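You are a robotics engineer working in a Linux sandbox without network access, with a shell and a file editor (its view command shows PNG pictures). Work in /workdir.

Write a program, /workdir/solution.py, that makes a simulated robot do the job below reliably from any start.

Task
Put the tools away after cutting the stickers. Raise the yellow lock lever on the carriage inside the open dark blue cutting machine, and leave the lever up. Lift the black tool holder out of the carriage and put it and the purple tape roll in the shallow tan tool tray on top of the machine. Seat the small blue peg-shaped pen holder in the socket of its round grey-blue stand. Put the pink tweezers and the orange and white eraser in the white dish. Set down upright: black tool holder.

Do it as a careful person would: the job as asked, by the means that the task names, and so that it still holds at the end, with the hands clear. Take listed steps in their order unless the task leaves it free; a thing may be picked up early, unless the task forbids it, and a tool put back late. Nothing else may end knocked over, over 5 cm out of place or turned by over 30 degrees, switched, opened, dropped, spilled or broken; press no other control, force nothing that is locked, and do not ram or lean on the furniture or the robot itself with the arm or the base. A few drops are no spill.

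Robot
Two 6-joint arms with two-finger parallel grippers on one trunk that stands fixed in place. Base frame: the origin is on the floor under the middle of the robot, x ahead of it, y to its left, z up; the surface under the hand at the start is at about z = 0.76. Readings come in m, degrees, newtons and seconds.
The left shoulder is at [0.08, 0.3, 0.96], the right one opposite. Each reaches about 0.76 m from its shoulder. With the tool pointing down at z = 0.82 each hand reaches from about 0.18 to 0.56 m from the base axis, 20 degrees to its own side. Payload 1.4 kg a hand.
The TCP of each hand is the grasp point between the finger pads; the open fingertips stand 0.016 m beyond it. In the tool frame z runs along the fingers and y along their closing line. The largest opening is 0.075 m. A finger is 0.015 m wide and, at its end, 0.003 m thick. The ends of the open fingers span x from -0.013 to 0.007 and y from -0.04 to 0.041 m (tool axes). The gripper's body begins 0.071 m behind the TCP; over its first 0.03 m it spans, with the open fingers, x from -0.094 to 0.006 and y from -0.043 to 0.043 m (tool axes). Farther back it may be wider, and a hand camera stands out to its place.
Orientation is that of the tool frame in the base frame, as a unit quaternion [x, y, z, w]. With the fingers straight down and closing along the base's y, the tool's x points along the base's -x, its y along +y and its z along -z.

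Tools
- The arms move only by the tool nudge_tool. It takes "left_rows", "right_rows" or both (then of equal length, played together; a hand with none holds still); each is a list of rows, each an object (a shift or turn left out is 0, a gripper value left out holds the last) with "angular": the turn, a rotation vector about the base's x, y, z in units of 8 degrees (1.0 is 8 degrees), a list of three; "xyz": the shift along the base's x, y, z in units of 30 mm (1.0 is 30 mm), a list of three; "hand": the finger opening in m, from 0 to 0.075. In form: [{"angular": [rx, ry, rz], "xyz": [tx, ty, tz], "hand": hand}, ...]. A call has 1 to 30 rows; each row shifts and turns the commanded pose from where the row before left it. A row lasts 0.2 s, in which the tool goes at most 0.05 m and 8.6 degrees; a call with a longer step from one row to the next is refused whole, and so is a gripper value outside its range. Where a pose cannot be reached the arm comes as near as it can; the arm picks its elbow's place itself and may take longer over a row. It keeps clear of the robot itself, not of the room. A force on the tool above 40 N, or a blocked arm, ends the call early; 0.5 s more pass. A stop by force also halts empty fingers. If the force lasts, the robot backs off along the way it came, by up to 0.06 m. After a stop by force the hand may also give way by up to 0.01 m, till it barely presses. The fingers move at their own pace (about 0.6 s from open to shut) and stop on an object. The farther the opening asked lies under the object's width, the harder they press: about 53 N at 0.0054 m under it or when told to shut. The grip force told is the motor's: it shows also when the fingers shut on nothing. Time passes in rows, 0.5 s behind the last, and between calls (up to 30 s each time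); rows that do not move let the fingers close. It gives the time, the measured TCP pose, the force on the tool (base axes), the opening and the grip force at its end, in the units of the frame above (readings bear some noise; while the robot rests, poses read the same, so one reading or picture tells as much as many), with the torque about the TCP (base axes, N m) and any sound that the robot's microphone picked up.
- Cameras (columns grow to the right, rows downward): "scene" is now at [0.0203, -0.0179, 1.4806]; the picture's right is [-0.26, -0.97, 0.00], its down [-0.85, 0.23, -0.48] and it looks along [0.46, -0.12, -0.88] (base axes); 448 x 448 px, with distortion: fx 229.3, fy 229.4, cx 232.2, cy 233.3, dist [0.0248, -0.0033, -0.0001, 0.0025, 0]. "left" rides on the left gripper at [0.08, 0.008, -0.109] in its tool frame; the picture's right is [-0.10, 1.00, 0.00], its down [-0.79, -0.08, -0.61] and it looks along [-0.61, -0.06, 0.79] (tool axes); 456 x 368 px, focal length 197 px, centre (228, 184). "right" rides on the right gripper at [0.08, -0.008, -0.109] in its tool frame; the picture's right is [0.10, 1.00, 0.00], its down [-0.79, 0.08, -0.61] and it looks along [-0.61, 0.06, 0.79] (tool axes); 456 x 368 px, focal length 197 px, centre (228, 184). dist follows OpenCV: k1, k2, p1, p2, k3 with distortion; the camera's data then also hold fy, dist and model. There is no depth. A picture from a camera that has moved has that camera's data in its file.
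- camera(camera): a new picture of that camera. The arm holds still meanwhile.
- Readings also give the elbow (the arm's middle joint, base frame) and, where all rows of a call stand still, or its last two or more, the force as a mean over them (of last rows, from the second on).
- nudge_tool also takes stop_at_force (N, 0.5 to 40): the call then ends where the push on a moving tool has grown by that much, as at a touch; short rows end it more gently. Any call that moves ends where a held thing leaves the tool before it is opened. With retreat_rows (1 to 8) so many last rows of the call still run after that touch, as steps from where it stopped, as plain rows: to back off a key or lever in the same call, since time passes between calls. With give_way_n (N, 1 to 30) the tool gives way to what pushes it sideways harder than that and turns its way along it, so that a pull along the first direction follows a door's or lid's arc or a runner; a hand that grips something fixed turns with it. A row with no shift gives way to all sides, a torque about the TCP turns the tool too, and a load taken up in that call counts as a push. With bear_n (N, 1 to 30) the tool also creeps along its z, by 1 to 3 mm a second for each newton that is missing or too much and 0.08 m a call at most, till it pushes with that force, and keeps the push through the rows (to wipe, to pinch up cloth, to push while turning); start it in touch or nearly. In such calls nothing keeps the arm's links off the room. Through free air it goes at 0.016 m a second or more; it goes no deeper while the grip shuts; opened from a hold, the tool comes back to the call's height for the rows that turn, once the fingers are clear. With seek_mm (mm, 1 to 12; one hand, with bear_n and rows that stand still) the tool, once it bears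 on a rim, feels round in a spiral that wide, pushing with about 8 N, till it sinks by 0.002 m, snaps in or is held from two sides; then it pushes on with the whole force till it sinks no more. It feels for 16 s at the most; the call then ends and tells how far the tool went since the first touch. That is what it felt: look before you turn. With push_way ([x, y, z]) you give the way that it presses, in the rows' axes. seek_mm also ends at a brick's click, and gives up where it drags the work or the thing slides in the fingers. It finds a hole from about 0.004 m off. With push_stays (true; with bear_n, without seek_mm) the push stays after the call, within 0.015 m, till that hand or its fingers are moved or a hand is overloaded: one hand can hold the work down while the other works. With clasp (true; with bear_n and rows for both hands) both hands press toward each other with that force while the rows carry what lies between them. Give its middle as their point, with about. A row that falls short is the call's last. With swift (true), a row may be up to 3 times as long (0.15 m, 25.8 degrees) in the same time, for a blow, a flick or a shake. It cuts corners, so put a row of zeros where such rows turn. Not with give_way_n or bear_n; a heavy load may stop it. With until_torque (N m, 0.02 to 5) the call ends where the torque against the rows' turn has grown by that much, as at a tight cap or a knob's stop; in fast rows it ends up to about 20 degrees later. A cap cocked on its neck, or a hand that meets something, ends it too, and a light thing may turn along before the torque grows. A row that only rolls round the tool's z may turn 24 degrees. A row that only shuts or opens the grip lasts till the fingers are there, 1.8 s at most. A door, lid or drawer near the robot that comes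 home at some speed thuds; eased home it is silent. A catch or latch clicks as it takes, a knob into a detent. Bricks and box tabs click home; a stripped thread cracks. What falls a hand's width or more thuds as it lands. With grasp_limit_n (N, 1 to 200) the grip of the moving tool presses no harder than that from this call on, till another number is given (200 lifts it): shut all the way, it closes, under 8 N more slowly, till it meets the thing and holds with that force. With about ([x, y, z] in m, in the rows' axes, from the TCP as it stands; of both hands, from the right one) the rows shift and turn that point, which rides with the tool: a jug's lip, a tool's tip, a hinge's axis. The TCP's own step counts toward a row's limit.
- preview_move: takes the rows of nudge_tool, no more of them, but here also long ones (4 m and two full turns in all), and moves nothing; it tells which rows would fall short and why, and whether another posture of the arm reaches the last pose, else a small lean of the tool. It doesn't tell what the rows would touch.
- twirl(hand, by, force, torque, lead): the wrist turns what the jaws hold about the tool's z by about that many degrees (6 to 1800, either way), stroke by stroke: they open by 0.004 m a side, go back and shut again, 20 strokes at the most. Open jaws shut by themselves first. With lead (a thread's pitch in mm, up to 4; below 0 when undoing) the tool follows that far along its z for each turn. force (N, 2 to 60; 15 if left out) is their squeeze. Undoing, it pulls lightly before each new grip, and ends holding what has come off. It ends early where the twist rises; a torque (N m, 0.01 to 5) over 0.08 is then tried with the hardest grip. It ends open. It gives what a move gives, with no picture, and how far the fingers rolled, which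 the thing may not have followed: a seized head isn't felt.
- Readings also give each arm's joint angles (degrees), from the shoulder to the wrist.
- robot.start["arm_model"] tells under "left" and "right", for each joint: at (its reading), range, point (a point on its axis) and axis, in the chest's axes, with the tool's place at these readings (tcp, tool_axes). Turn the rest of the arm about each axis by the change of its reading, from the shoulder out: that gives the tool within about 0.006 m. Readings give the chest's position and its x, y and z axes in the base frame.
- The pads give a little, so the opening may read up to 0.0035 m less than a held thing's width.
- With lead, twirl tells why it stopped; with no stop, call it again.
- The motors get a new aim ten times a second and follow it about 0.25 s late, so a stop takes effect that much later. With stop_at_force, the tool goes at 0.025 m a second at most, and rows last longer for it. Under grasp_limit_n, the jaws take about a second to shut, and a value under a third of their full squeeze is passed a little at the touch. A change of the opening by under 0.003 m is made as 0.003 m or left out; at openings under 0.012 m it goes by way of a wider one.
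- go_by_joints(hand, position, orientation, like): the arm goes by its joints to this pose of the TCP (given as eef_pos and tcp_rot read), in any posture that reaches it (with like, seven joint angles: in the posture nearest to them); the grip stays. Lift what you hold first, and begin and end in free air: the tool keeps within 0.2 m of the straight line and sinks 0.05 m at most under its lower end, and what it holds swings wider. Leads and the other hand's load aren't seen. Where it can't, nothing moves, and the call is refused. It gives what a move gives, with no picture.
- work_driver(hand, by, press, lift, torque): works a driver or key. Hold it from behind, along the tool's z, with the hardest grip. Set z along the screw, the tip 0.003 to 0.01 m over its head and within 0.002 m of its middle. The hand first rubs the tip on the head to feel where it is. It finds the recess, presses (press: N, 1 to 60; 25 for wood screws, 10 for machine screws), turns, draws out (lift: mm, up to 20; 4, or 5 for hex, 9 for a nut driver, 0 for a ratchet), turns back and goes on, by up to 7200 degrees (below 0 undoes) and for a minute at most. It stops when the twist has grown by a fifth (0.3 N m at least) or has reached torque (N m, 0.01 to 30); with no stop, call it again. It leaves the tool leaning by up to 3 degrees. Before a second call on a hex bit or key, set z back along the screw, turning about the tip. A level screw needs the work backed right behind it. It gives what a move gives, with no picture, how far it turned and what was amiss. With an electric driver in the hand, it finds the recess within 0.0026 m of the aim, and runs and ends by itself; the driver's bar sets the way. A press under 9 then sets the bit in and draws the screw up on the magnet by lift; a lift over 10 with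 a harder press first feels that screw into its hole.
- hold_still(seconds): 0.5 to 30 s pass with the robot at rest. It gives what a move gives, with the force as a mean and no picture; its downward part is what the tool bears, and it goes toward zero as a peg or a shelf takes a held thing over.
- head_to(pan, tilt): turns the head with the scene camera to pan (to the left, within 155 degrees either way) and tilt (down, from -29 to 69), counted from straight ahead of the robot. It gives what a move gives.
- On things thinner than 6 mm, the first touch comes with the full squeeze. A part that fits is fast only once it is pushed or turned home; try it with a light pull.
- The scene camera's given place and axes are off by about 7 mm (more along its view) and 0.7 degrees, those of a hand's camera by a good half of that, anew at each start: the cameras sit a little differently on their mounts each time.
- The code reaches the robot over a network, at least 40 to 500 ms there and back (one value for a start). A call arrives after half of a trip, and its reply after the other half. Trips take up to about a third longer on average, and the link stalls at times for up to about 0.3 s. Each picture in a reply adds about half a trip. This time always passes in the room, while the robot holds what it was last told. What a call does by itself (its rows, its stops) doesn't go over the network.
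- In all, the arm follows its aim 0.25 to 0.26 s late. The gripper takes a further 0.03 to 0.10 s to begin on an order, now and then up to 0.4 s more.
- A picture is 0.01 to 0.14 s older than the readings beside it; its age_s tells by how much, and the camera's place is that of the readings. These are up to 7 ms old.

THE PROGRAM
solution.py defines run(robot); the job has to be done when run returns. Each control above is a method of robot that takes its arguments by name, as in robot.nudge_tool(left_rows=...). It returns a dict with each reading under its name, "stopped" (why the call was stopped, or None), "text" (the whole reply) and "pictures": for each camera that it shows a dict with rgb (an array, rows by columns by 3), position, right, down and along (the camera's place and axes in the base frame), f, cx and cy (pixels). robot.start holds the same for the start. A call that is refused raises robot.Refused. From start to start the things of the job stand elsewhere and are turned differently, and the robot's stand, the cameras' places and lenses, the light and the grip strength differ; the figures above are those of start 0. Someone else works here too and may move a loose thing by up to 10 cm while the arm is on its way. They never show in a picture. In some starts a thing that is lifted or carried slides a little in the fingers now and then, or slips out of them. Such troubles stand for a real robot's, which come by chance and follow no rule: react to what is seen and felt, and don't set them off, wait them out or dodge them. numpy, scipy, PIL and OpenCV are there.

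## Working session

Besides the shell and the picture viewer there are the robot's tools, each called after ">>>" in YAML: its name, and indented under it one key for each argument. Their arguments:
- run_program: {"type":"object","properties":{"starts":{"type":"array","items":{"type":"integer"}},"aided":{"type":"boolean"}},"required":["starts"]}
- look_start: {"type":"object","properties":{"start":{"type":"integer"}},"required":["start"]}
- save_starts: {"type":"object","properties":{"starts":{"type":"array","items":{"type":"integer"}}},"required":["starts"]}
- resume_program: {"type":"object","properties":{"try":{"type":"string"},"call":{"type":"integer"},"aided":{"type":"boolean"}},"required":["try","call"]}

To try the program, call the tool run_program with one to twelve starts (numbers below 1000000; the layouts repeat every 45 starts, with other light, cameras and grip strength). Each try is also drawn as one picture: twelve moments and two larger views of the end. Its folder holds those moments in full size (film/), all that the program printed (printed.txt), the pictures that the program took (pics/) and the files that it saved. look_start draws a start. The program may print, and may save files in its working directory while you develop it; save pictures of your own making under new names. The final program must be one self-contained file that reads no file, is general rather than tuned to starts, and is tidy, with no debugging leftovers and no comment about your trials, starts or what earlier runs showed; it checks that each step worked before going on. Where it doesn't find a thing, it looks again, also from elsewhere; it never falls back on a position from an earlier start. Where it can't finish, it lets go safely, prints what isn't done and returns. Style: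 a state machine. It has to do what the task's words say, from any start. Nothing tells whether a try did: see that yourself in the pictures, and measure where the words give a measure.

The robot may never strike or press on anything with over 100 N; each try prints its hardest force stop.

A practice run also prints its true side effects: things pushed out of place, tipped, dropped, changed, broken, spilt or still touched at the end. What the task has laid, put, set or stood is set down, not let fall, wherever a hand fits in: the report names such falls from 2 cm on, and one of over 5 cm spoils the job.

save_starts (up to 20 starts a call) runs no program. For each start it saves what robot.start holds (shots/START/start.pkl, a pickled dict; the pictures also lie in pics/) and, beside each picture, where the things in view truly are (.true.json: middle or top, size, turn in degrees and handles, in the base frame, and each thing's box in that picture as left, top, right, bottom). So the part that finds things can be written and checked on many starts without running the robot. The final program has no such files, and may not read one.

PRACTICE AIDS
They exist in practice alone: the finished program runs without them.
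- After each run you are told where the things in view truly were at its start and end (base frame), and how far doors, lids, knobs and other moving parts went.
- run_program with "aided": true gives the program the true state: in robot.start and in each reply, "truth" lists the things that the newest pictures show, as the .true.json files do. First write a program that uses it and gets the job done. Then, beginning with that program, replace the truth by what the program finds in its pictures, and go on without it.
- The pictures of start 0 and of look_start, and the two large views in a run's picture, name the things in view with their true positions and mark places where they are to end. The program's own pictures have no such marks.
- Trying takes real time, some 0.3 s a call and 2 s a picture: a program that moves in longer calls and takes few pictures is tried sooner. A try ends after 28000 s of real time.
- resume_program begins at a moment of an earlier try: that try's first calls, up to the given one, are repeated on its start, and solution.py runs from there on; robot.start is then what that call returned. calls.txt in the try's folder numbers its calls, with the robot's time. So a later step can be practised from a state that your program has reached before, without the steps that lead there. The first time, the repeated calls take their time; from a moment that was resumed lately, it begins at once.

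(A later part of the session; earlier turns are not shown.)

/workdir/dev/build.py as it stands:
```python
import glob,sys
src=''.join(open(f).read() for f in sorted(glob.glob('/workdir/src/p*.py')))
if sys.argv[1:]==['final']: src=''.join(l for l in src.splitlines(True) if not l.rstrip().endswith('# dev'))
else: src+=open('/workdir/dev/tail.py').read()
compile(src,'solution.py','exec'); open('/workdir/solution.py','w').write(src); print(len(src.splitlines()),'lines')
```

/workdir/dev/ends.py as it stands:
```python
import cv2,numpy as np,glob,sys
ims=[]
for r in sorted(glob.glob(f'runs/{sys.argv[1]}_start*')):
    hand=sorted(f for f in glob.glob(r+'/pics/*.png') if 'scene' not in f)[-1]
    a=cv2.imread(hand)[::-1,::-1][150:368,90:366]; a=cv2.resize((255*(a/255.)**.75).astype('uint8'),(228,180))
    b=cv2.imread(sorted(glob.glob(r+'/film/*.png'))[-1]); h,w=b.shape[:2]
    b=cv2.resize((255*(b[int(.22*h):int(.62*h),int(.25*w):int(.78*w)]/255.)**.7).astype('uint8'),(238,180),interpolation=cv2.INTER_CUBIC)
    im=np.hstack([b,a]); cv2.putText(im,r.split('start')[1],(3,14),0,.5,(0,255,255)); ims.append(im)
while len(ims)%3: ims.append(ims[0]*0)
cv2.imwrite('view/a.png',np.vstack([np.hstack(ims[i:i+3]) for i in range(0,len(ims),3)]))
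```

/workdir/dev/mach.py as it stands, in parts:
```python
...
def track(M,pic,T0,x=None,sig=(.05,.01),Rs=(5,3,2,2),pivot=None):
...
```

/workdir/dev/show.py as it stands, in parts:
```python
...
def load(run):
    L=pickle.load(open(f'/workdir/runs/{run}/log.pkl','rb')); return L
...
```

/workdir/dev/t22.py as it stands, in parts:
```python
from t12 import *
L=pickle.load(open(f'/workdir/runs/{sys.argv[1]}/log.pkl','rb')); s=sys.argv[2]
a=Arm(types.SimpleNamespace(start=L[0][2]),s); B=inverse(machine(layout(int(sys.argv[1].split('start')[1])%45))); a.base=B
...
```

```bash
cd /workdir && cat > dev/track.py <<'E'
import sys,pickle,numpy as np
# track.py RUN name first last : true heights of a thing by call
L=pickle.load(open(f'/workdir/runs/{sys.argv[1]}/log.pkl','rb')); last=None
for i,(n,kw,o) in enumerate(L):
    if isinstance(o,str) or not int(sys.argv[3])<=i<=int(sys.argv[4]): continue
    for t in o.get('truth',[]) or []:
        if t['name']==sys.argv[2] and 'centre' in t:
            v=(*np.round(np.array(t['centre'])*1e3).astype(int).tolist(),t.get('tilt'))
            if last is None or abs(np.subtract(v[:3],last[:3])).max()>1: print(i,n[0],v,end='; '); last=v
print()
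E
for s in 2 5 17 20 28; do echo -n "$s: "; python dev/track.py 054_start$s "craft tweezers" 200 500; done; for s in 2 5 17 20 28; do echo -n "$s: "; python dev/track.py 054_start$s "eraser" 200 500; done
```

```text
2: 221 c (605, -303, 761, 0); 234 n (593, -303, 801, 1); 235 n (783, -313, 862, 24); 236 n (790, -315, 798, 163); 275 n (791, -317, 799, 164); 276 n (777, -316, 832, 162); 277 n (800, -316, 858, 172); 279 n (809, -314, 821, 172); 280 n (807, -314, 819, 171); 281 n (806, -314, 814, 171); 282 n (808, -314, 817, 172); 283 n (806, -312, 805, 171); 285 n (808, -312, 804, 171); 286 n (809, -311, 806, 171); 287 n (799, -315, 797, 165); 314 n (793, -319, 793, 65); 
5: 200 c (406, -66, 761, 0); 214 n (405, -67, 802, 0); 215 n (484, -289, 839, 9); 216 n (487, -294, 837, 10); 217 n (506, -302, 793, 24); 250 n (503, -300, 792, 23); 251 n (501, -300, 836, 23); 252 n (485, -293, 847, 15); 254 n (488, -292, 812, 15); 255 n (487, -292, 802, 15); 256 n (487, -292, 798, 15); 257 n (488, -292, 796, 15); 259 n (492, -292, 791, 22); 284 n (491, -290, 792, 23); 315 n (493, -292, 792, 23); 319 n (501, -297, 792, 23); 320 n (495, -291, 792, 23); 341 n (496, -293, 792, 23); 344 n (498, -295, 792, 23); 347 n (499, -297, 792, 22); 348 n (502, -299, 792, 23); 377 n (500, -299, 791, 22); 379 n (502, -302, 793, 23); 380 n (501, -301, 791, 22); 414 c (499, -301, 791, 22); 
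17: 201 c (344, -96, 761, 0); 215 n (344, -95, 803, 1); 216 n (371, -318, 840, 17); 217 n (378, -331, 796, 154); 253 n (378, -330, 842, 155); 254 n (387, -334, 853, 162); 256 n (387, -334, 815, 162); 257 n (388, -335, 818, 162); 258 n (388, -334, 816, 163); 259 n (386, -334, 815, 162); 260 n (385, -334, 805, 162); 261 n (387, -334, 804, 162); 262 n (387, -334, 800, 162); 264 n (381, -333, 797, 144); 309 n (383, -335, 796, 155); 342 n (391, -339, 796, 154); 343 n (389, -337, 796, 154); 362 n (395, -338, 796, 154); 363 n (395, -336, 796, 154); 384 n (401, -338, 798, 154); 385 n (401, -337, 796, 154); 
20: 200 n (417, -184, 761, 0); 226 n (416, -185, 803, 1); 227 n (566, -370, 838, 17); 228 n (574, -371, 793, 34); 263 n (575, -372, 795, 21); 264 n (565, -370, 836, 21); 265 n (563, -374, 851, 20); 267 n (572, -373, 812, 20); 268 n (575, -373, 813, 20); 270 n (573, -373, 813, 20); 271 n (574, -372, 804, 20); 272 n (576, -373, 803, 20); 273 n (574, -373, 798, 20); 275 n (576, -374, 793, 16); 303 n (580, -370, 794, 94); 336 n (583, -377, 794, 91); 337 n (575, -375, 838, 91); 338 n (577, -383, 858, 91); 340 n (586, -385, 820, 91); 341 n (585, -384, 810, 91); 342 n (586, -384, 807, 91); 343 n (586, -384, 804, 91); 345 n (586, -381, 794, 88); 346 n (583, -379, 792, 91); 
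28: 200 c (349, -169, 761, 0); 231 n (347, -169, 803, 1); 232 n (365, -360, 841, 18); 233 n (357, -366, 798, 152); 268 n (357, -365, 843, 152); 269 n (369, -371, 847, 163); 271 n (370, -371, 812, 163); 272 n (370, -371, 803, 163); 273 n (369, -371, 800, 163); 274 n (371, -372, 799, 164); 275 n (372, -371, 801, 164); 276 n (368, -369, 796, 154); 328 n (370, -374, 796, 154); 335 n (371, -376, 796, 154); 365 n (369, -372, 797, 154); 389 n (376, -380, 798, 153); 390 n (377, -378, 796, 154); 414 n (393, -389, 798, 152); 
2: 200 c (720, -436, 766, 0); 311 n (721, -433, 766, 0); 312 n (708, -432, 800, 1); 313 n (783, -322, 849, 11); 314 n (827, -328, 780, 80); 
5: 200 c (340, -260, 766, 0); 281 n (339, -258, 766, 0); 282 n (340, -258, 813, 0); 283 n (485, -324, 818, 11); 284 n (483, -326, 777, 16); 319 n (484, -328, 777, 17); 379 n (486, -330, 780, 9); 380 n (485, -330, 778, 18); 405 n (484, -328, 778, 16); 
17: 200 n (289, -322, 766, 0); 284 n (266, -349, 766, 0); 306 n (264, -351, 766, 0); 307 n (263, -351, 814, 1); 308 n (393, -302, 817, 22); 309 n (391, -306, 776, 17); 342 n (392, -304, 777, 7); 343 n (390, -303, 776, 6); 362 n (388, -299, 778, 9); 384 n (390, -301, 777, 9); 385 n (389, -305, 776, 5); 
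20: 200 n (434, -342, 766, 0); 300 n (432, -341, 766, 0); 301 n (434, -341, 815, 0); 302 n (555, -406, 820, 11); 303 n (563, -399, 776, 174); 336 n (563, -401, 777, 173); 337 n (555, -399, 821, 173); 338 n (559, -408, 840, 175); 340 n (568, -410, 802, 175); 341 n (567, -408, 792, 175); 342 n (568, -409, 789, 175); 343 n (568, -409, 786, 175); 345 n (569, -411, 780, 163); 346 n (569, -406, 778, 164); 
28: 200 c (270, -244, 766, 0); 298 n (267, -244, 766, 0); 299 n (267, -244, 811, 0); 300 n (384, -335, 819, 1); 301 n (382, -345, 778, 12); 328 n (389, -349, 776, 8); 335 n (391, -350, 775, 7); 365 n (389, -347, 777, 4); 366 n (389, -347, 775, 15); 389 n (391, -344, 778, 8); 390 n (389, -347, 776, 5); 414 n (394, -345, 777, 8); 415 n (392, -345, 819, 8); 416 n (384, -336, 823, 26); 418 n (383, -335, 787, 26); 419 n (387, -334, 781, 20); 420 n (388, -336, 780, 16); 422 n (388, -339, 778, 12); 
```

```bash
cd /workdir && mv src src_retake && cp -r src_bak13 src && echo '{"none":{}}' > dev/faults.json && python dev/build.py final && md5sum solution.py /tmp/final_053.py
```

```text
2086 lines
b5e9db4ecc9e3d625af13b262e78b406  solution.py
b5e9db4ecc9e3d625af13b262e78b406  /tmp/final_053.py
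```

>>> run_program:
  starts: [252,253,254,255,256,257,258,259,260,261,262,263]

```text
start 252: the program ran to its end; ended at 413 s after 202 calls; force stops 0; side effects: none; picture: runs/055_start252/film.png
truly, at the start (base frame, m): washi tape middle [0.549, 0.336, 0.767], turned -147.0 degrees; plotter tool tray top [0.753, 0.1, 0.886], turned -90.0 degrees; holder lock lever middle [0.678, -0.004, 0.84], turned to 0.0 degrees (shut 0.0, open 75.0); contour holder middle [0.679, 0.01, 0.829], turned -90.0 degrees; pen holder middle [0.336, 0.125, 0.785], turned 131.0 degrees; holder stand top [0.44, 0.1, 0.764], turned -90.0 degrees; craft tweezers middle [0.412, -0.108, 0.761], turned 8.0 degrees; sorting dish middle [0.477, -0.412, 0.781], turned -70.0 degrees; eraser middle [0.348, -0.39, 0.766], turned 110.0 degrees; tweezer leg middle [0.404, -0.109, 0.765], turned to -0.0 degrees (shut 0.0, open 3.0); data lead connector middle [0.657, 0.564, 0.764], turned 117.0 degrees; plotter front cover middle [0.546, 0.0, 0.783], turned to 119.6 degrees (shut 0.0, open 120.0); notebook cover middle [0.712, -0.458, 0.772], turned to -0.0 degrees (shut 0.0, open 180.0); plotter control panel middle [0.753, -0.126, 0.911], turned to 12.0 degrees (shut 12.0, open 62.0); data lead connector middle [0.735, 0.558, 0.764], turned 134.0 degrees; data lead middle [0.735, 0.469, 0.763]
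truly, at the end (base frame, m): washi tape middle [0.751, 0.075, 0.893], turned -142.0 degrees; plotter tool tray top [0.753, 0.1, 0.886], turned -90.0 degrees; holder lock lever middle [0.688, -0.018, 0.84], turned to 75.0 degrees (shut 0.0, open 75.0); contour holder middle [0.749, 0.17, 0.911], turned -88.0 degrees; pen holder middle [0.441, 0.101, 0.789], turned 140.0 degrees; holder stand top [0.44, 0.102, 0.764], turned -90.0 degrees; craft tweezers middle [0.468, -0.441, 0.796], turned 27.0 degrees; sorting dish middle [0.477, -0.412, 0.781], turned -70.0 degrees; eraser middle [0.475, -0.4, 0.778], turned -151.0 degrees; tweezer leg middle [0.46, -0.441, 0.801], turned to -0.0 degrees (shut 0.0, open 3.0)
truly, parts that move: holder lock lever turns from 0 (shut) to 75 (open) degrees: 0 at the start, 0 to 75 on the way, 75 at the end; tweezer leg turns from 0 (shut) to 3 (open) degrees: -0 at the start, -0 to -0 on the way, -0 at the end; plotter front cover turns from 0 (shut) to 120 (open) degrees: 119.6 at the start, 119.6 to 119.6 on the way, 119.6 at the end; notebook cover turns from 0 (shut) to 180 (open) degrees: -0 at the start, -0 to -0 on the way, -0 at the end; plotter control panel turns from 12 (shut) to 62 (open) degrees: 12 at the start, 12 to 12 on the way, 12 at the end; plotter carriage slides from -52 (shut) to 252 (open) mm: 90 at the start, 90 to 90.7 on the way, 90.7 at the end; home key slides from 0 (shut) to 2 (open) mm: -0 at the start, -0 to -0 on the way, -0 at the end; start key slides from 0 (shut) to 2 (open) mm: -0 at the start, -0 to -0 on the way, -0 at the end

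start 253: the program ran to its end; ended at 481 s after 214 calls; force stops 0; side effects: none; picture: runs/055_start253/film.png
truly, at the start (base frame, m): washi tape middle [0.451, 0.38, 0.767], turned 151.0 degrees; plotter tool tray top [0.703, 0.15, 0.886], turned -90.0 degrees; holder lock lever middle [0.628, 0.046, 0.84], turned to 0.0 degrees (shut 0.0, open 75.0); contour holder middle [0.629, 0.06, 0.829], turned -90.0 degrees; pen holder middle [0.329, 0.176, 0.785], turned 173.0 degrees; holder stand top [0.39, 0.15, 0.764], turned -90.0 degrees; craft tweezers middle [0.349, -0.169, 0.761], turned 168.0 degrees; sorting dish middle [0.391, -0.353, 0.781], turned -161.0 degrees; eraser middle [0.27, -0.244, 0.766], turned -79.0 degrees; tweezer leg middle [0.356, -0.171, 0.765], turned to -0.0 degrees (shut 0.0, open 3.0); holder stand middle [0.39, 0.15, 0.775], turned -90.0 degrees; plotter front cover middle [0.496, 0.05, 0.783], turned to 119.6 degrees (shut 0.0, open 120.0); notebook cover middle [0.662, -0.408, 0.772], turned to -0.0 degrees (shut 0.0, open 180.0); flowered notebook middle [0.662, -0.408, 0.765], turned -104.0 degrees; home key middle [0.671, -0.132, 0.91], slid to -0.0 (shut 0.0, open 0.002); start key middle [0.671, -0.09, 0.91], slid to -0.0 (shut 0.0, open 0.002)
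truly, at the end (base frame, m): washi tape middle [0.698, 0.121, 0.893], turned 151.0 degrees; plotter tool tray top [0.703, 0.15, 0.886], turned -90.0 degrees; holder lock lever middle [0.638, 0.025, 0.84], turned to 75.0 degrees (shut 0.0, open 75.0); contour holder middle [0.702, 0.22, 0.911], turned -84.0 degrees; pen holder middle [0.391, 0.15, 0.789], turned -177.0 degrees; holder stand top [0.392, 0.149, 0.764], turned -89.0 degrees; craft tweezers middle [0.362, -0.352, 0.794], turned -148.0 degrees; sorting dish middle [0.391, -0.352, 0.781], turned -162.0 degrees; eraser middle [0.403, -0.361, 0.778], turned -137.0 degrees; tweezer leg middle [0.369, -0.348, 0.795], turned to -0.0 degrees (shut 0.0, open 3.0)
truly, parts that move: holder lock lever turns from 0 (shut) to 75 (open) degrees: 0 at the start, 0 to 75 on the way, 75 at the end; tweezer leg turns from 0 (shut) to 3 (open) degrees: -0 at the start, -0 to 1.6 on the way, -0 at the end; plotter front cover turns from 0 (shut) to 120 (open) degrees: 119.6 at the start, 119.6 to 119.6 on the way, 119.6 at the end; notebook cover turns from 0 (shut) to 180 (open) degrees: -0 at the start, -0 to -0 on the way, -0 at the end; home key slides from 0 (shut) to 2 (open) mm: -0 at the start, -0 to -0 on the way, -0 at the end; start key slides from 0 (shut) to 2 (open) mm: -0 at the start, -0 to -0 on the way, -0 at the end; feed key slides from 0 (shut) to 2 (open) mm: -0 at the start, -0 to -0 on the way, -0 at the end; plotter control panel turns from 12 (shut) to 62 (open) degrees: 12 at the start, 12 to 12 on the way, 12 at the end

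start 254: the program ran to its end; ended at 405 s after 211 calls; force stops 0; side effects: none; picture: runs/055_start254/film.png
truly, at the start (base frame, m): washi tape middle [0.443, 0.504, 0.767], turned 9.0 degrees; plotter tool tray top [0.703, 0.15, 0.886], turned -90.0 degrees; holder lock lever middle [0.628, 0.046, 0.84], turned to 0.0 degrees (shut 0.0, open 75.0); contour holder middle [0.629, 0.06, 0.829], turned -90.0 degrees; pen holder middle [0.412, 0.338, 0.785], turned -70.0 degrees; holder stand top [0.39, 0.15, 0.764], turned -90.0 degrees; craft tweezers middle [0.324, -0.214, 0.761], turned 35.0 degrees; sorting dish middle [0.478, -0.361, 0.781], turned -46.0 degrees; eraser middle [0.31, -0.376, 0.766], turned -106.0 degrees; tweezer leg middle [0.318, -0.218, 0.765], turned to -0.0 degrees (shut 0.0, open 3.0); holder stand middle [0.39, 0.15, 0.775], turned -90.0 degrees; plotter front cover middle [0.496, 0.05, 0.783], turned to 119.6 degrees (shut 0.0, open 120.0); notebook cover middle [0.662, -0.408, 0.772], turned to -0.0 degrees (shut 0.0, open 180.0); flowered notebook middle [0.662, -0.408, 0.765], turned -104.0 degrees; home key middle [0.671, -0.132, 0.91], slid to -0.0 (shut 0.0, open 0.002); start key middle [0.671, -0.09, 0.91], slid to -0.0 (shut 0.0, open 0.002)
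truly, at the end (base frame, m): washi tape middle [0.702, 0.12, 0.893], turned 19.0 degrees; plotter tool tray top [0.703, 0.15, 0.886], turned -90.0 degrees; holder lock lever middle [0.638, 0.032, 0.84], turned to 75.0 degrees (shut 0.0, open 75.0); contour holder middle [0.7, 0.219, 0.911], turned -98.0 degrees; pen holder middle [0.392, 0.149, 0.789], turned -60.0 degrees; holder stand top [0.392, 0.15, 0.764], turned -90.0 degrees; craft tweezers middle [0.459, -0.363, 0.793], turned 39.0 degrees; sorting dish middle [0.478, -0.361, 0.781], turned -46.0 degrees; eraser middle [0.478, -0.368, 0.776], turned -153.0 degrees; tweezer leg middle [0.455, -0.367, 0.799], turned to -0.0 degrees (shut 0.0, open 3.0)
truly, parts that move: holder lock lever turns from 0 (shut) to 75 (open) degrees: 0 at the start, 0 to 75 on the way, 75 at the end; tweezer leg turns from 0 (shut) to 3 (open) degrees: -0 at the start, -0 to -0 on the way, -0 at the end; plotter front cover turns from 0 (shut) to 120 (open) degrees: 119.6 at the start, 119.6 to 119.6 on the way, 119.6 at the end; notebook cover turns from 0 (shut) to 180 (open) degrees: -0 at the start, -0 to -0 on the way, -0 at the end; home key slides from 0 (shut) to 2 (open) mm: -0 at the start, -0 to -0 on the way, -0 at the end; start key slides from 0 (shut) to 2 (open) mm: -0 at the start, -0 to -0 on the way, -0 at the end; feed key slides from 0 (shut) to 2 (open) mm: -0 at the start, -0 to -0 on the way, -0 at the end; plotter control panel turns from 12 (shut) to 62 (open) degrees: 12 at the start, 12 to 12 on the way, 12 at the end
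Setback: the right arm was stopped: stopped in row 11 (right hand): the held thing left the tool; the commanded pose is now the measured one

start 255: the program ran to its end; ended at 577 s after 236 calls; force stops 0; side effects: none; picture: runs/055_start255/film.png
truly, at the start (base frame, m): washi tape middle [0.411, 0.407, 0.767], turned 32.0 degrees; plotter tool tray top [0.653, 0.1, 0.886], turned -90.0 degrees; holder lock lever middle [0.578, -0.004, 0.84], turned to 0.0 degrees (shut 0.0, open 75.0); contour holder middle [0.579, 0.01, 0.829], turned -90.0 degrees; pen holder middle [0.387, 0.316, 0.785], turned -117.0 degrees; holder stand top [0.34, 0.1, 0.764], turned -90.0 degrees; craft tweezers middle [0.345, -0.131, 0.761], turned 79.0 degrees; sorting dish middle [0.445, -0.366, 0.781], turned 175.0 degrees; eraser middle [0.327, -0.38, 0.766], turned 102.0 degrees; tweezer leg middle [0.344, -0.138, 0.765], turned to -0.0 degrees (shut 0.0, open 3.0); holder stand middle [0.34, 0.1, 0.775], turned -90.0 degrees; start key middle [0.621, -0.14, 0.91], slid to -0.0 (shut 0.0, open 0.002); notebook cover middle [0.612, -0.458, 0.772], turned to -0.0 degrees (shut 0.0, open 180.0); flowered notebook middle [0.612, -0.458, 0.765], turned -104.0 degrees; feed key middle [0.621, -0.098, 0.91], slid to -0.0 (shut 0.0, open 0.002); plotter control panel middle [0.653, -0.126, 0.911], turned to 12.0 degrees (shut 12.0, open 62.0)
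truly, at the end (base frame, m): washi tape middle [0.651, 0.069, 0.893], turned 22.0 degrees; plotter tool tray top [0.653, 0.1, 0.886], turned -90.0 degrees; holder lock lever middle [0.588, -0.018, 0.84], turned to 75.0 degrees (shut 0.0, open 75.0); contour holder middle [0.653, 0.169, 0.911], turned -127.0 degrees; pen holder middle [0.338, 0.1, 0.789], turned -97.0 degrees; holder stand top [0.337, 0.101, 0.764], turned -90.0 degrees; craft tweezers middle [0.445, -0.394, 0.795], turned 45.0 degrees; sorting dish middle [0.445, -0.366, 0.781], turned 174.0 degrees; eraser middle [0.438, -0.361, 0.776], turned -126.0 degrees; tweezer leg middle [0.436, -0.396, 0.797], turned to -0.0 degrees (shut 0.0, open 3.0); data lead connector middle [0.557, 0.564, 0.764], turned 117.0 degrees
truly, parts that move: holder lock lever turns from 0 (shut) to 75 (open) degrees: 0 at the start, 0 to 75 on the way, 75 at the end; tweezer leg turns from 0 (shut) to 3 (open) degrees: -0 at the start, -0 to 0.5 on the way, -0 at the end; start key slides from 0 (shut) to 2 (open) mm: -0 at the start, -0 to -0 on the way, -0 at the end; notebook cover turns from 0 (shut) to 180 (open) degrees: -0 at the start, -0 to -0 on the way, -0 at the end; feed key slides from 0 (shut) to 2 (open) mm: -0 at the start, -0 to -0 on the way, -0 at the end; plotter control panel turns from 12 (shut) to 62 (open) degrees: 12 at the start, 12 to 12 on the way, 12 at the end; plotter front cover turns from 0 (shut) to 120 (open) degrees: 119.6 at the start, 119.6 to 119.6 on the way, 119.6 at the end; power key slides from 0 (shut) to 2 (open) mm: -0 at the start, -0 to -0 on the way, -0 at the end
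Setback: someone has moved the tweezers

start 256: the program ran to its end; ended at 424 s after 204 calls; force stops 0; side effects: none; picture: runs/055_start256/film.png
truly, at the start (base frame, m): washi tape middle [0.464, 0.365, 0.767], turned -61.0 degrees; plotter tool tray top [0.753, 0.1, 0.886], turned -90.0 degrees; holder lock lever middle [0.678, -0.004, 0.84], turned to 0.0 degrees (shut 0.0, open 75.0); contour holder middle [0.679, 0.01, 0.829], turned -90.0 degrees; pen holder middle [0.376, 0.203, 0.785], turned 161.0 degrees; holder stand top [0.44, 0.1, 0.764], turned -90.0 degrees; craft tweezers middle [0.394, -0.207, 0.761], turned 113.0 degrees; sorting dish middle [0.498, -0.426, 0.781], turned 135.0 degrees; eraser middle [0.328, -0.254, 0.766], turned -62.0 degrees; tweezer leg middle [0.397, -0.214, 0.765], turned to -0.0 degrees (shut 0.0, open 3.0); holder stand middle [0.44, 0.1, 0.775], turned -90.0 degrees; plotter front cover middle [0.546, 0.0, 0.783], turned to 119.6 degrees (shut 0.0, open 120.0); start key middle [0.721, -0.14, 0.91], slid to -0.0 (shut 0.0, open 0.002); notebook cover middle [0.712, -0.458, 0.772], turned to -0.0 degrees (shut 0.0, open 180.0); feed key middle [0.721, -0.098, 0.91], slid to -0.0 (shut 0.0, open 0.002); data lead connector middle [0.657, 0.564, 0.764], turned 117.0 degrees
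truly, at the end (base frame, m): washi tape middle [0.753, 0.072, 0.893], turned -60.0 degrees; plotter tool tray top [0.753, 0.1, 0.886], turned -90.0 degrees; holder lock lever middle [0.688, -0.019, 0.84], turned to 74.8 degrees (shut 0.0, open 75.0); contour holder middle [0.749, 0.17, 0.911], turned -89.0 degrees; pen holder middle [0.441, 0.099, 0.789], turned 161.0 degrees; holder stand top [0.441, 0.099, 0.764], turned -89.0 degrees; craft tweezers middle [0.465, -0.419, 0.793], turned -167.0 degrees; sorting dish middle [0.498, -0.426, 0.781], turned 135.0 degrees; eraser middle [0.504, -0.436, 0.777], turned 31.0 degrees; tweezer leg middle [0.473, -0.417, 0.794], turned to -0.0 degrees (shut 0.0, open 3.0)
truly, parts that move: holder lock lever turns from 0 (shut) to 75 (open) degrees: 0 at the start, 0 to 75 on the way, 74.8 at the end; tweezer leg turns from 0 (shut) to 3 (open) degrees: -0 at the start, -0 to -0 on the way, -0 at the end; plotter front cover turns from 0 (shut) to 120 (open) degrees: 119.6 at the start, 119.6 to 119.6 on the way, 119.6 at the end; start key slides from 0 (shut) to 2 (open) mm: -0 at the start, -0 to -0 on the way, -0 at the end; notebook cover turns from 0 (shut) to 180 (open) degrees: -0 at the start, -0 to -0 on the way, -0 at the end; feed key slides from 0 (shut) to 2 (open) mm: -0 at the start, -0 to -0 on the way, -0 at the end; plotter control panel turns from 12 (shut) to 62 (open) degrees: 12 at the start, 12 to 12 on the way, 12 at the end; plotter carriage slides from -52 (shut) to 252 (open) mm: 90 at the start, 90 to 91.7 on the way, 91.6 at the end

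start 257: the program ran to its end; ended at 419 s after 216 calls; force stops 0; side effects: craft tweezers was let fall 4 cm into its place; picture: runs/055_start257/film.png
truly, at the start (base frame, m): washi tape middle [0.449, 0.39, 0.767], turned 134.0 degrees; plotter tool tray top [0.753, 0.1, 0.886], turned -90.0 degrees; holder lock lever middle [0.678, -0.004, 0.84], turned to 0.0 degrees (shut 0.0, open 75.0); contour holder middle [0.679, 0.01, 0.829], turned -90.0 degrees; pen holder middle [0.388, 0.203, 0.785], turned -61.0 degrees; holder stand top [0.44, 0.1, 0.764], turned -90.0 degrees; craft tweezers middle [0.366, -0.147, 0.761], turned 37.0 degrees; sorting dish middle [0.51, -0.367, 0.781], turned 86.0 degrees; eraser middle [0.341, -0.433, 0.766], turned 147.0 degrees; tweezer leg middle [0.36, -0.152, 0.765], turned to -0.0 degrees (shut 0.0, open 3.0); holder stand middle [0.44, 0.1, 0.775], turned -90.0 degrees; plotter front cover middle [0.546, 0.0, 0.783], turned to 119.6 degrees (shut 0.0, open 120.0); start key middle [0.721, -0.14, 0.91], slid to -0.0 (shut 0.0, open 0.002); notebook cover middle [0.712, -0.458, 0.772], turned to -0.0 degrees (shut 0.0, open 180.0); feed key middle [0.721, -0.098, 0.91], slid to -0.0 (shut 0.0, open 0.002); data lead connector middle [0.657, 0.564, 0.764], turned 117.0 degrees
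truly, at the end (base frame, m): washi tape middle [0.754, 0.071, 0.893], turned 134.0 degrees; plotter tool tray top [0.753, 0.1, 0.886], turned -90.0 degrees; holder lock lever middle [0.688, -0.018, 0.84], turned to 75.0 degrees (shut 0.0, open 75.0); contour holder middle [0.754, 0.169, 0.911], turned -86.0 degrees; pen holder middle [0.441, 0.099, 0.789], turned -62.0 degrees; holder stand top [0.441, 0.099, 0.764], turned -89.0 degrees; craft tweezers middle [0.473, -0.351, 0.796], turned 19.0 degrees; sorting dish middle [0.51, -0.367, 0.781], turned 86.0 degrees; eraser middle [0.511, -0.367, 0.775], turned -150.0 degrees; tweezer leg middle [0.468, -0.353, 0.802], turned to -0.0 degrees (shut 0.0, open 3.0)
truly, parts that move: holder lock lever turns from 0 (shut) to 75 (open) degrees: 0 at the start, 0 to 75 on the way, 75 at the end; tweezer leg turns from 0 (shut) to 3 (open) degrees: -0 at the start, -0 to 0.1 on the way, -0 at the end; plotter front cover turns from 0 (shut) to 120 (open) degrees: 119.6 at the start, 119.6 to 119.6 on the way, 119.6 at the end; start key slides from 0 (shut) to 2 (open) mm: -0 at the start, -0 to -0 on the way, -0 at the end; notebook cover turns from 0 (shut) to 180 (open) degrees: -0 at the start, -0 to -0 on the way, -0 at the end; feed key slides from 0 (shut) to 2 (open) mm: -0 at the start, -0 to -0 on the way, -0 at the end; plotter control panel turns from 12 (shut) to 62 (open) degrees: 12 at the start, 12 to 12 on the way, 12 at the end; home key slides from 0 (shut) to 2 (open) mm: -0 at the start, -0 to -0 on the way, -0 at the end
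Setback: the right arm was stopped: stopped in row 18 (right hand): the held thing left the tool; the commanded pose is now the measured one

start 258: the program ran to its end; ended at 409 s after 204 calls; force stops 0; side effects: none; picture: runs/055_start258/film.png
truly, at the start (base frame, m): washi tape middle [0.508, 0.326, 0.767], turned -124.0 degrees; plotter tool tray top [0.703, 0.15, 0.886], turned -90.0 degrees; holder lock lever middle [0.628, 0.046, 0.84], turned to 0.0 degrees (shut 0.0, open 75.0); contour holder middle [0.629, 0.06, 0.829], turned -90.0 degrees; pen holder middle [0.369, 0.386, 0.785], turned -124.0 degrees; holder stand top [0.39, 0.15, 0.764], turned -90.0 degrees; craft tweezers middle [0.309, -0.159, 0.761], turned -92.0 degrees; sorting dish middle [0.475, -0.31, 0.781], turned 77.0 degrees; eraser middle [0.376, -0.413, 0.766], turned -166.0 degrees; tweezer leg middle [0.309, -0.152, 0.765], turned to -0.0 degrees (shut 0.0, open 3.0); notebook cover middle [0.662, -0.408, 0.772], turned to -0.0 degrees (shut 0.0, open 180.0); flowered notebook middle [0.662, -0.408, 0.765], turned -104.0 degrees; data lead connector middle [0.607, 0.614, 0.764], turned 117.0 degrees; home key middle [0.671, -0.132, 0.91], slid to -0.0 (shut 0.0, open 0.002); start key middle [0.671, -0.09, 0.91], slid to -0.0 (shut 0.0, open 0.002); feed key middle [0.671, -0.048, 0.91], slid to -0.0 (shut 0.0, open 0.002)
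truly, at the end (base frame, m): washi tape middle [0.705, 0.12, 0.893], turned -84.0 degrees; plotter tool tray top [0.703, 0.15, 0.886], turned -90.0 degrees; holder lock lever middle [0.638, 0.032, 0.84], turned to 75.0 degrees (shut 0.0, open 75.0); contour holder middle [0.702, 0.221, 0.911], turned -79.0 degrees; pen holder middle [0.392, 0.15, 0.789], turned -114.0 degrees; holder stand top [0.391, 0.151, 0.764], turned -89.0 degrees; craft tweezers middle [0.448, -0.308, 0.794], turned -146.0 degrees; sorting dish middle [0.475, -0.31, 0.781], turned 77.0 degrees; eraser middle [0.487, -0.319, 0.779], turned -139.0 degrees; tweezer leg middle [0.455, -0.304, 0.796], turned to -0.0 degrees (shut 0.0, open 3.0)
truly, parts that move: holder lock lever turns from 0 (shut) to 75 (open) degrees: 0 at the start, 0 to 75 on the way, 75 at the end; tweezer leg turns from 0 (shut) to 3 (open) degrees: -0 at the start, -0 to 1 on the way, -0 at the end; notebook cover turns from 0 (shut) to 180 (open) degrees: -0 at the start, -0 to -0 on the way, -0 at the end; home key slides from 0 (shut) to 2 (open) mm: -0 at the start, -0 to -0 on the way, -0 at the end; start key slides from 0 (shut) to 2 (open) mm: -0 at the start, -0 to -0 on the way, -0 at the end; feed key slides from 0 (shut) to 2 (open) mm: -0 at the start, -0 to -0 on the way, -0 at the end; plotter front cover turns from 0 (shut) to 120 (open) degrees: 119.6 at the start, 119.6 to 119.6 on the way, 119.6 at the end; plotter control panel turns from 12 (shut) to 62 (open) degrees: 12 at the start, 12 to 12 on the way, 12 at the end

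start 259: the program ran to its end; ended at 716 s after 334 calls; force stops 0; side effects: none; picture: runs/055_start259/film.png
truly, at the start (base frame, m): washi tape middle [0.397, 0.551, 0.767], turned 11.0 degrees; plotter tool tray top [0.603, 0.25, 0.886], turned -90.0 degrees; contour holder middle [0.529, 0.16, 0.829], turned -90.0 degrees; pen holder middle [0.308, 0.48, 0.785], turned 101.0 degrees; holder stand top [0.29, 0.25, 0.764], turned -90.0 degrees; sorting dish middle [0.307, -0.137, 0.781], turned -165.0 degrees; eraser middle [0.232, -0.255, 0.766], turned -31.0 degrees; notebook cover middle [0.562, -0.308, 0.772], turned to -0.0 degrees (shut 0.0, open 180.0); flowered notebook middle [0.562, -0.308, 0.765], turned -104.0 degrees; small parcel middle [0.52, -0.57, 0.78], turned -85.0 degrees; data lead connector middle [0.507, 0.714, 0.764], turned 117.0 degrees; home key middle [0.571, -0.032, 0.91], slid to -0.0 (shut 0.0, open 0.002); data lead middle [0.585, 0.619, 0.763]; holder stand middle [0.29, 0.25, 0.775], turned -90.0 degrees; plotter control panel middle [0.603, 0.024, 0.911], turned to 12.0 degrees (shut 12.0, open 62.0); brayer middle [0.793, -0.416, 0.773], turned -86.0 degrees
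truly, at the end (base frame, m): washi tape middle [0.602, 0.277, 0.893], turned 83.0 degrees; plotter tool tray top [0.603, 0.25, 0.886], turned -90.0 degrees; contour holder middle [0.6, 0.181, 0.911], turned -136.0 degrees; pen holder middle [0.289, 0.25, 0.789], turned 70.0 degrees; holder stand top [0.289, 0.25, 0.764], turned -89.0 degrees; craft tweezers middle [0.304, -0.11, 0.794], turned 133.0 degrees; sorting dish middle [0.307, -0.137, 0.781], turned -165.0 degrees; eraser middle [0.305, -0.146, 0.777], turned -40.0 degrees; small parcel middle [0.52, -0.57, 0.78], turned -85.0 degrees
truly, parts that move: notebook cover turns from 0 (shut) to 180 (open) degrees: -0 at the start, -0 to -0 on the way, -0 at the end; home key slides from 0 (shut) to 2 (open) mm: -0 at the start, -0 to -0 on the way, -0 at the end; plotter control panel turns from 12 (shut) to 62 (open) degrees: 12 at the start, 12 to 12 on the way, 12 at the end; plotter carriage slides from -52 (shut) to 252 (open) mm: 90 at the start, 90 to 90.7 on the way, 90.5 at the end; plotter front cover turns from 0 (shut) to 120 (open) degrees: 119.6 at the start, 119.6 to 119.6 on the way, 119.6 at the end; power key slides from 0 (shut) to 2 (open) mm: -0 at the start, -0 to -0 on the way, -0 at the end; feed key slides from 0 (shut) to 2 (open) mm: -0 at the start, -0 to -0 on the way, -0 at the end; start key slides from 0 (shut) to 2 (open) mm: -0 at the start, -0 to -0 on the way, -0 at the end
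Setback: someone has moved the tape roll
Setback: the right arm was stopped: stopped in row 1 (right hand): the held thing left the tool; the commanded pose is now the measured one

start 260: the program ran to its end; ended at 404 s after 187 calls; force stops 0; side effects: none; picture: runs/055_start260/film.png
truly, at the start (base frame, m): washi tape middle [0.452, 0.349, 0.767], turned 98.0 degrees; plotter tool tray top [0.753, 0.1, 0.886], turned -90.0 degrees; holder lock lever middle [0.678, -0.004, 0.84], turned to 0.0 degrees (shut 0.0, open 75.0); contour holder middle [0.679, 0.01, 0.829], turned -90.0 degrees; pen holder middle [0.371, 0.313, 0.785], turned -31.0 degrees; holder stand top [0.44, 0.1, 0.764], turned -90.0 degrees; craft tweezers middle [0.411, -0.185, 0.761], turned -167.0 degrees; sorting dish middle [0.528, -0.418, 0.781], turned -8.0 degrees; eraser middle [0.415, -0.382, 0.766], turned -166.0 degrees; tweezer leg middle [0.418, -0.184, 0.765], turned to -0.0 degrees (shut 0.0, open 3.0); holder stand middle [0.44, 0.1, 0.775], turned -90.0 degrees; plotter front cover middle [0.546, 0.0, 0.783], turned to 119.6 degrees (shut 0.0, open 120.0); notebook cover middle [0.712, -0.458, 0.772], turned to -0.0 degrees (shut 0.0, open 180.0); feed key middle [0.721, -0.098, 0.91], slid to -0.0 (shut 0.0, open 0.002); data lead connector middle [0.657, 0.564, 0.764], turned 117.0 degrees; data lead middle [0.735, 0.469, 0.763]
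truly, at the end (base frame, m): washi tape middle [0.75, 0.07, 0.893], turned 125.0 degrees; plotter tool tray top [0.753, 0.1, 0.886], turned -90.0 degrees; holder lock lever middle [0.688, -0.018, 0.84], turned to 75.0 degrees (shut 0.0, open 75.0); contour holder middle [0.751, 0.169, 0.911], turned -89.0 degrees; pen holder middle [0.441, 0.1, 0.789], turned -22.0 degrees; holder stand top [0.441, 0.099, 0.764], turned -90.0 degrees; craft tweezers middle [0.497, -0.413, 0.794], turned -160.0 degrees; sorting dish middle [0.528, -0.418, 0.781], turned -8.0 degrees; eraser middle [0.533, -0.431, 0.778], turned -151.0 degrees; tweezer leg middle [0.505, -0.411, 0.795], turned to -0.0 degrees (shut 0.0, open 3.0)
truly, parts that move: holder lock lever turns from 0 (shut) to 75 (open) degrees: 0 at the start, 0 to 75 on the way, 75 at the end; tweezer leg turns from 0 (shut) to 3 (open) degrees: -0 at the start, -0 to -0 on the way, -0 at the end; plotter front cover turns from 0 (shut) to 120 (open) degrees: 119.6 at the start, 119.6 to 119.6 on the way, 119.6 at the end; notebook cover turns from 0 (shut) to 180 (open) degrees: -0 at the start, -0 to -0 on the way, -0 at the end; feed key slides from 0 (shut) to 2 (open) mm: -0 at the start, -0 to -0 on the way, -0 at the end; plotter control panel turns from 12 (shut) to 62 (open) degrees: 12 at the start, 12 to 12 on the way, 12 at the end; plotter carriage slides from -52 (shut) to 252 (open) mm: 90 at the start, 90 to 90.5 on the way, 90.4 at the end; start key slides from 0 (shut) to 2 (open) mm: -0 at the start, -0 to -0 on the way, -0 at the end

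start 261: the program ran to its end; ended at 389 s after 200 calls; force stops 0; side effects: none; picture: runs/055_start261/film.png
truly, at the start (base frame, m): washi tape middle [0.494, 0.395, 0.767], turned 17.0 degrees; plotter tool tray top [0.703, 0.15, 0.886], turned -90.0 degrees; holder lock lever middle [0.628, 0.046, 0.84], turned to 0.0 degrees (shut 0.0, open 75.0); contour holder middle [0.629, 0.06, 0.829], turned -90.0 degrees; pen holder middle [0.302, 0.288, 0.785], turned -118.0 degrees; holder stand top [0.39, 0.15, 0.764], turned -90.0 degrees; craft tweezers middle [0.352, -0.143, 0.761], turned 15.0 degrees; sorting dish middle [0.45, -0.367, 0.781], turned -132.0 degrees; eraser middle [0.318, -0.206, 0.766], turned 166.0 degrees; tweezer leg middle [0.345, -0.144, 0.765], turned to -0.0 degrees (shut 0.0, open 3.0); notebook cover middle [0.662, -0.408, 0.772], turned to -0.0 degrees (shut 0.0, open 180.0); flowered notebook middle [0.662, -0.408, 0.765], turned -104.0 degrees; data lead connector middle [0.607, 0.614, 0.764], turned 117.0 degrees; start key middle [0.671, -0.09, 0.91], slid to -0.0 (shut 0.0, open 0.002); feed key middle [0.671, -0.048, 0.91], slid to -0.0 (shut 0.0, open 0.002); plotter front cover middle [0.496, 0.05, 0.783], turned to 119.6 degrees (shut 0.0, open 120.0)
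truly, at the end (base frame, m): washi tape middle [0.7, 0.121, 0.893], turned 29.0 degrees; plotter tool tray top [0.703, 0.15, 0.886], turned -90.0 degrees; holder lock lever middle [0.638, 0.032, 0.84], turned to 75.0 degrees (shut 0.0, open 75.0); contour holder middle [0.701, 0.219, 0.911], turned -86.0 degrees; pen holder middle [0.391, 0.15, 0.789], turned -88.0 degrees; holder stand top [0.391, 0.15, 0.764], turned -90.0 degrees; craft tweezers middle [0.444, -0.391, 0.795], turned 36.0 degrees; sorting dish middle [0.45, -0.367, 0.781], turned -132.0 degrees; eraser middle [0.44, -0.36, 0.778], turned -140.0 degrees; tweezer leg middle [0.435, -0.392, 0.796], turned to -0.0 degrees (shut 0.0, open 3.0)
truly, parts that move: holder lock lever turns from 0 (shut) to 75 (open) degrees: 0 at the start, 0 to 75 on the way, 75 at the end; tweezer leg turns from 0 (shut) to 3 (open) degrees: -0 at the start, -0 to 1 on the way, -0 at the end; notebook cover turns from 0 (shut) to 180 (open) degrees: -0 at the start, -0 to -0 on the way, -0 at the end; start key slides from 0 (shut) to 2 (open) mm: -0 at the start, -0 to -0 on the way, -0 at the end; feed key slides from 0 (shut) to 2 (open) mm: -0 at the start, -0 to -0 on the way, -0 at the end; plotter front cover turns from 0 (shut) to 120 (open) degrees: 119.6 at the start, 119.6 to 119.6 on the way, 119.6 at the end; plotter control panel turns from 12 (shut) to 62 (open) degrees: 12 at the start, 12 to 12 on the way, 12 at the end; home key slides from 0 (shut) to 2 (open) mm: -0 at the start, -0 to -0 on the way, -0 at the end

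start 262: the program ran to its end; ended at 440 s after 211 calls; force stops 0; side effects: none; picture: runs/055_start262/film.png
truly, at the start (base frame, m): washi tape middle [0.61, 0.397, 0.767], turned -120.0 degrees; plotter tool tray top [0.753, 0.1, 0.886], turned -90.0 degrees; holder lock lever middle [0.678, -0.004, 0.84], turned to 0.0 degrees (shut 0.0, open 75.0); contour holder middle [0.679, 0.01, 0.829], turned -90.0 degrees; pen holder middle [0.372, 0.242, 0.785], turned -93.0 degrees; holder stand top [0.44, 0.1, 0.764], turned -90.0 degrees; craft tweezers middle [0.377, -0.217, 0.761], turned 30.0 degrees; sorting dish middle [0.512, -0.363, 0.781], turned 152.0 degrees; eraser middle [0.373, -0.391, 0.766], turned 22.0 degrees; tweezer leg middle [0.371, -0.221, 0.765], turned to -0.0 degrees (shut 0.0, open 3.0); plotter front cover middle [0.546, 0.0, 0.783], turned to 119.6 degrees (shut 0.0, open 120.0); data lead connector middle [0.657, 0.564, 0.764], turned 117.0 degrees; notebook cover middle [0.712, -0.458, 0.772], turned to -0.0 degrees (shut 0.0, open 180.0); flowered notebook middle [0.712, -0.458, 0.765], turned -104.0 degrees; feed key middle [0.721, -0.098, 0.91], slid to -0.0 (shut 0.0, open 0.002); plotter control panel middle [0.753, -0.126, 0.911], turned to 12.0 degrees (shut 12.0, open 62.0)
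truly, at the end (base frame, m): washi tape middle [0.753, 0.071, 0.893], turned -110.0 degrees; plotter tool tray top [0.753, 0.1, 0.886], turned -90.0 degrees; holder lock lever middle [0.688, -0.018, 0.84], turned to 75.0 degrees (shut 0.0, open 75.0); contour holder middle [0.751, 0.169, 0.911], turned -90.0 degrees; pen holder middle [0.443, 0.099, 0.789], turned -93.0 degrees; holder stand top [0.442, 0.099, 0.764], turned -89.0 degrees; craft tweezers middle [0.501, -0.386, 0.795], turned 24.0 degrees; sorting dish middle [0.512, -0.363, 0.781], turned 151.0 degrees; eraser middle [0.504, -0.348, 0.778], turned 29.0 degrees; tweezer leg middle [0.493, -0.385, 0.797], turned to -0.0 degrees (shut 0.0, open 3.0)
truly, parts that move: holder lock lever turns from 0 (shut) to 75 (open) degrees: 0 at the start, 0 to 75 on the way, 75 at the end; tweezer leg turns from 0 (shut) to 3 (open) degrees: -0 at the start, -0 to 0.3 on the way, -0 at the end; plotter front cover turns from 0 (shut) to 120 (open) degrees: 119.6 at the start, 119.6 to 119.6 on the way, 119.6 at the end; notebook cover turns from 0 (shut) to 180 (open) degrees: -0 at the start, -0 to -0 on the way, -0 at the end; feed key slides from 0 (shut) to 2 (open) mm: -0 at the start, -0 to -0 on the way, -0 at the end; plotter control panel turns from 12 (shut) to 62 (open) degrees: 12 at the start, 12 to 12 on the way, 12 at the end; home key slides from 0 (shut) to 2 (open) mm: -0 at the start, -0 to -0 on the way, -0 at the end; start key slides from 0 (shut) to 2 (open) mm: -0 at the start, -0 to -0 on the way, -0 at the end

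start 263: the program ran to its end; ended at 380 s after 202 calls; force stops 0; side effects: none; picture: runs/055_start263/film.png
truly, at the start (base frame, m): washi tape middle [0.308, 0.314, 0.767], turned 18.0 degrees; plotter tool tray top [0.703, 0.1, 0.886], turned -90.0 degrees; holder lock lever middle [0.628, -0.004, 0.84], turned to 0.0 degrees (shut 0.0, open 75.0); contour holder middle [0.629, 0.01, 0.829], turned -90.0 degrees; pen holder middle [0.361, 0.175, 0.785], turned -107.0 degrees; holder stand top [0.39, 0.1, 0.764], turned -90.0 degrees; craft tweezers middle [0.306, -0.187, 0.761], turned -15.0 degrees; sorting dish middle [0.485, -0.379, 0.781], turned -67.0 degrees; eraser middle [0.343, -0.46, 0.766], turned 140.0 degrees; tweezer leg middle [0.299, -0.185, 0.765], turned to -0.0 degrees (shut 0.0, open 3.0); holder stand middle [0.39, 0.1, 0.775], turned -90.0 degrees; plotter front cover middle [0.496, 0.0, 0.783], turned to 119.6 degrees (shut 0.0, open 120.0); notebook cover middle [0.662, -0.458, 0.772], turned to -0.0 degrees (shut 0.0, open 180.0); data lead middle [0.685, 0.469, 0.763]; plotter control panel middle [0.703, -0.126, 0.911], turned to 12.0 degrees (shut 12.0, open 62.0); data lead connector middle [0.607, 0.564, 0.764], turned 117.0 degrees
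truly, at the end (base frame, m): washi tape middle [0.701, 0.066, 0.893], turned 57.0 degrees; plotter tool tray top [0.703, 0.1, 0.886], turned -90.0 degrees; holder lock lever middle [0.638, -0.018, 0.84], turned to 75.0 degrees (shut 0.0, open 75.0); contour holder middle [0.703, 0.17, 0.911], turned -89.0 degrees; pen holder middle [0.391, 0.099, 0.789], turned -107.0 degrees; holder stand top [0.391, 0.1, 0.764], turned -89.0 degrees; craft tweezers middle [0.497, -0.351, 0.793], turned 39.0 degrees; sorting dish middle [0.485, -0.379, 0.781], turned -67.0 degrees; eraser middle [0.49, -0.392, 0.778], turned -152.0 degrees; tweezer leg middle [0.49, -0.357, 0.795], turned to -0.0 degrees (shut 0.0, open 3.0)
truly, parts that move: holder lock lever turns from 0 (shut) to 75 (open) degrees: 0 at the start, 0 to 75 on the way, 75 at the end; tweezer leg turns from 0 (shut) to 3 (open) degrees: -0 at the start, -0 to -0 on the way, -0 at the end; plotter front cover turns from 0 (shut) to 120 (open) degrees: 119.6 at the start, 119.6 to 119.6 on the way, 119.6 at the end; notebook cover turns from 0 (shut) to 180 (open) degrees: -0 at the start, -0 to -0 on the way, -0 at the end; plotter control panel turns from 12 (shut) to 62 (open) degrees: 12 at the start, 12 to 12 on the way, 12 at the end; plotter carriage slides from -52 (shut) to 252 (open) mm: 90 at the start, 89.9 to 90.2 on the way, 89.9 at the end; power key slides from 0 (shut) to 2 (open) mm: -0 at the start, -0 to -0 on the way, -0 at the end; home key slides from 0 (shut) to 2 (open) mm: -0 at the start, -0 to -0 on the way, -0 at the end
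```

```bash
cd /workdir && python dev/ends.py 055 && cp view/a.png view/b.png && ls runs/055_start259/pics | grep png | tr '\n' ' ' | cut -c1-900; python - <<'E'
import cv2,glob,numpy as np
fs=sorted(glob.glob('/workdir/runs/055_start259/pics/*.png'))
hand=[f for f in fs if 'scene' not in f]
pick=hand[9:12]+[f for f in hand if 'left' in f][-2:]+hand[-1:]
ims=[]
for f in pick:
    im=cv2.imread(f)[::-1,::-1].copy(); im=(255*(im/255.)**.7).astype('uint8'); cv2.putText(im,f.split('/')[-1],(3,14),0,.45,(0,255,255)); ims.append(im)
cv2.imwrite('/workdir/view/a.png',np.vstack([np.hstack(ims[i:i+3]) for i in (0,3)]))
E
```

```text
000_left.png 000_right.png 000_scene.png 004_left.png 011_right.png 015_scene.png 017_scene.png 019_scene.png 021_scene.png 023_scene.png 027_left.png 030_left.png 034_left.png 036_left.png 041_left.png 052_left.png 056_left.png 058_left.png 064_left.png 076_left.png 078_left.png 090_left.png 095_scene.png 097_scene.png 099_scene.png 101_scene.png 103_scene.png 106_left.png 108_left.png 111_left.png 116_scene.png 118_scene.png 120_scene.png 122_scene.png 124_scene.png 126_left.png 129_left.png 132_left.png 142_left.png 154_left.png 156_left.png 161_scene.png 163_scene.png 165_scene.png 167_scene.png 169_scene.png 171_left.png 173_left.png 176_left.png 188_left.png 190_left.png 206_left.png 211_scene.png 213_scene.png 215_scene.png 217_scene.png 219_scene.png 223_left.png 231_right.png 240_left.png 256_scene.png 261_left.png 265_left.png 268_left.png 278_left.png 289_left.png 294_scene.pn
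```

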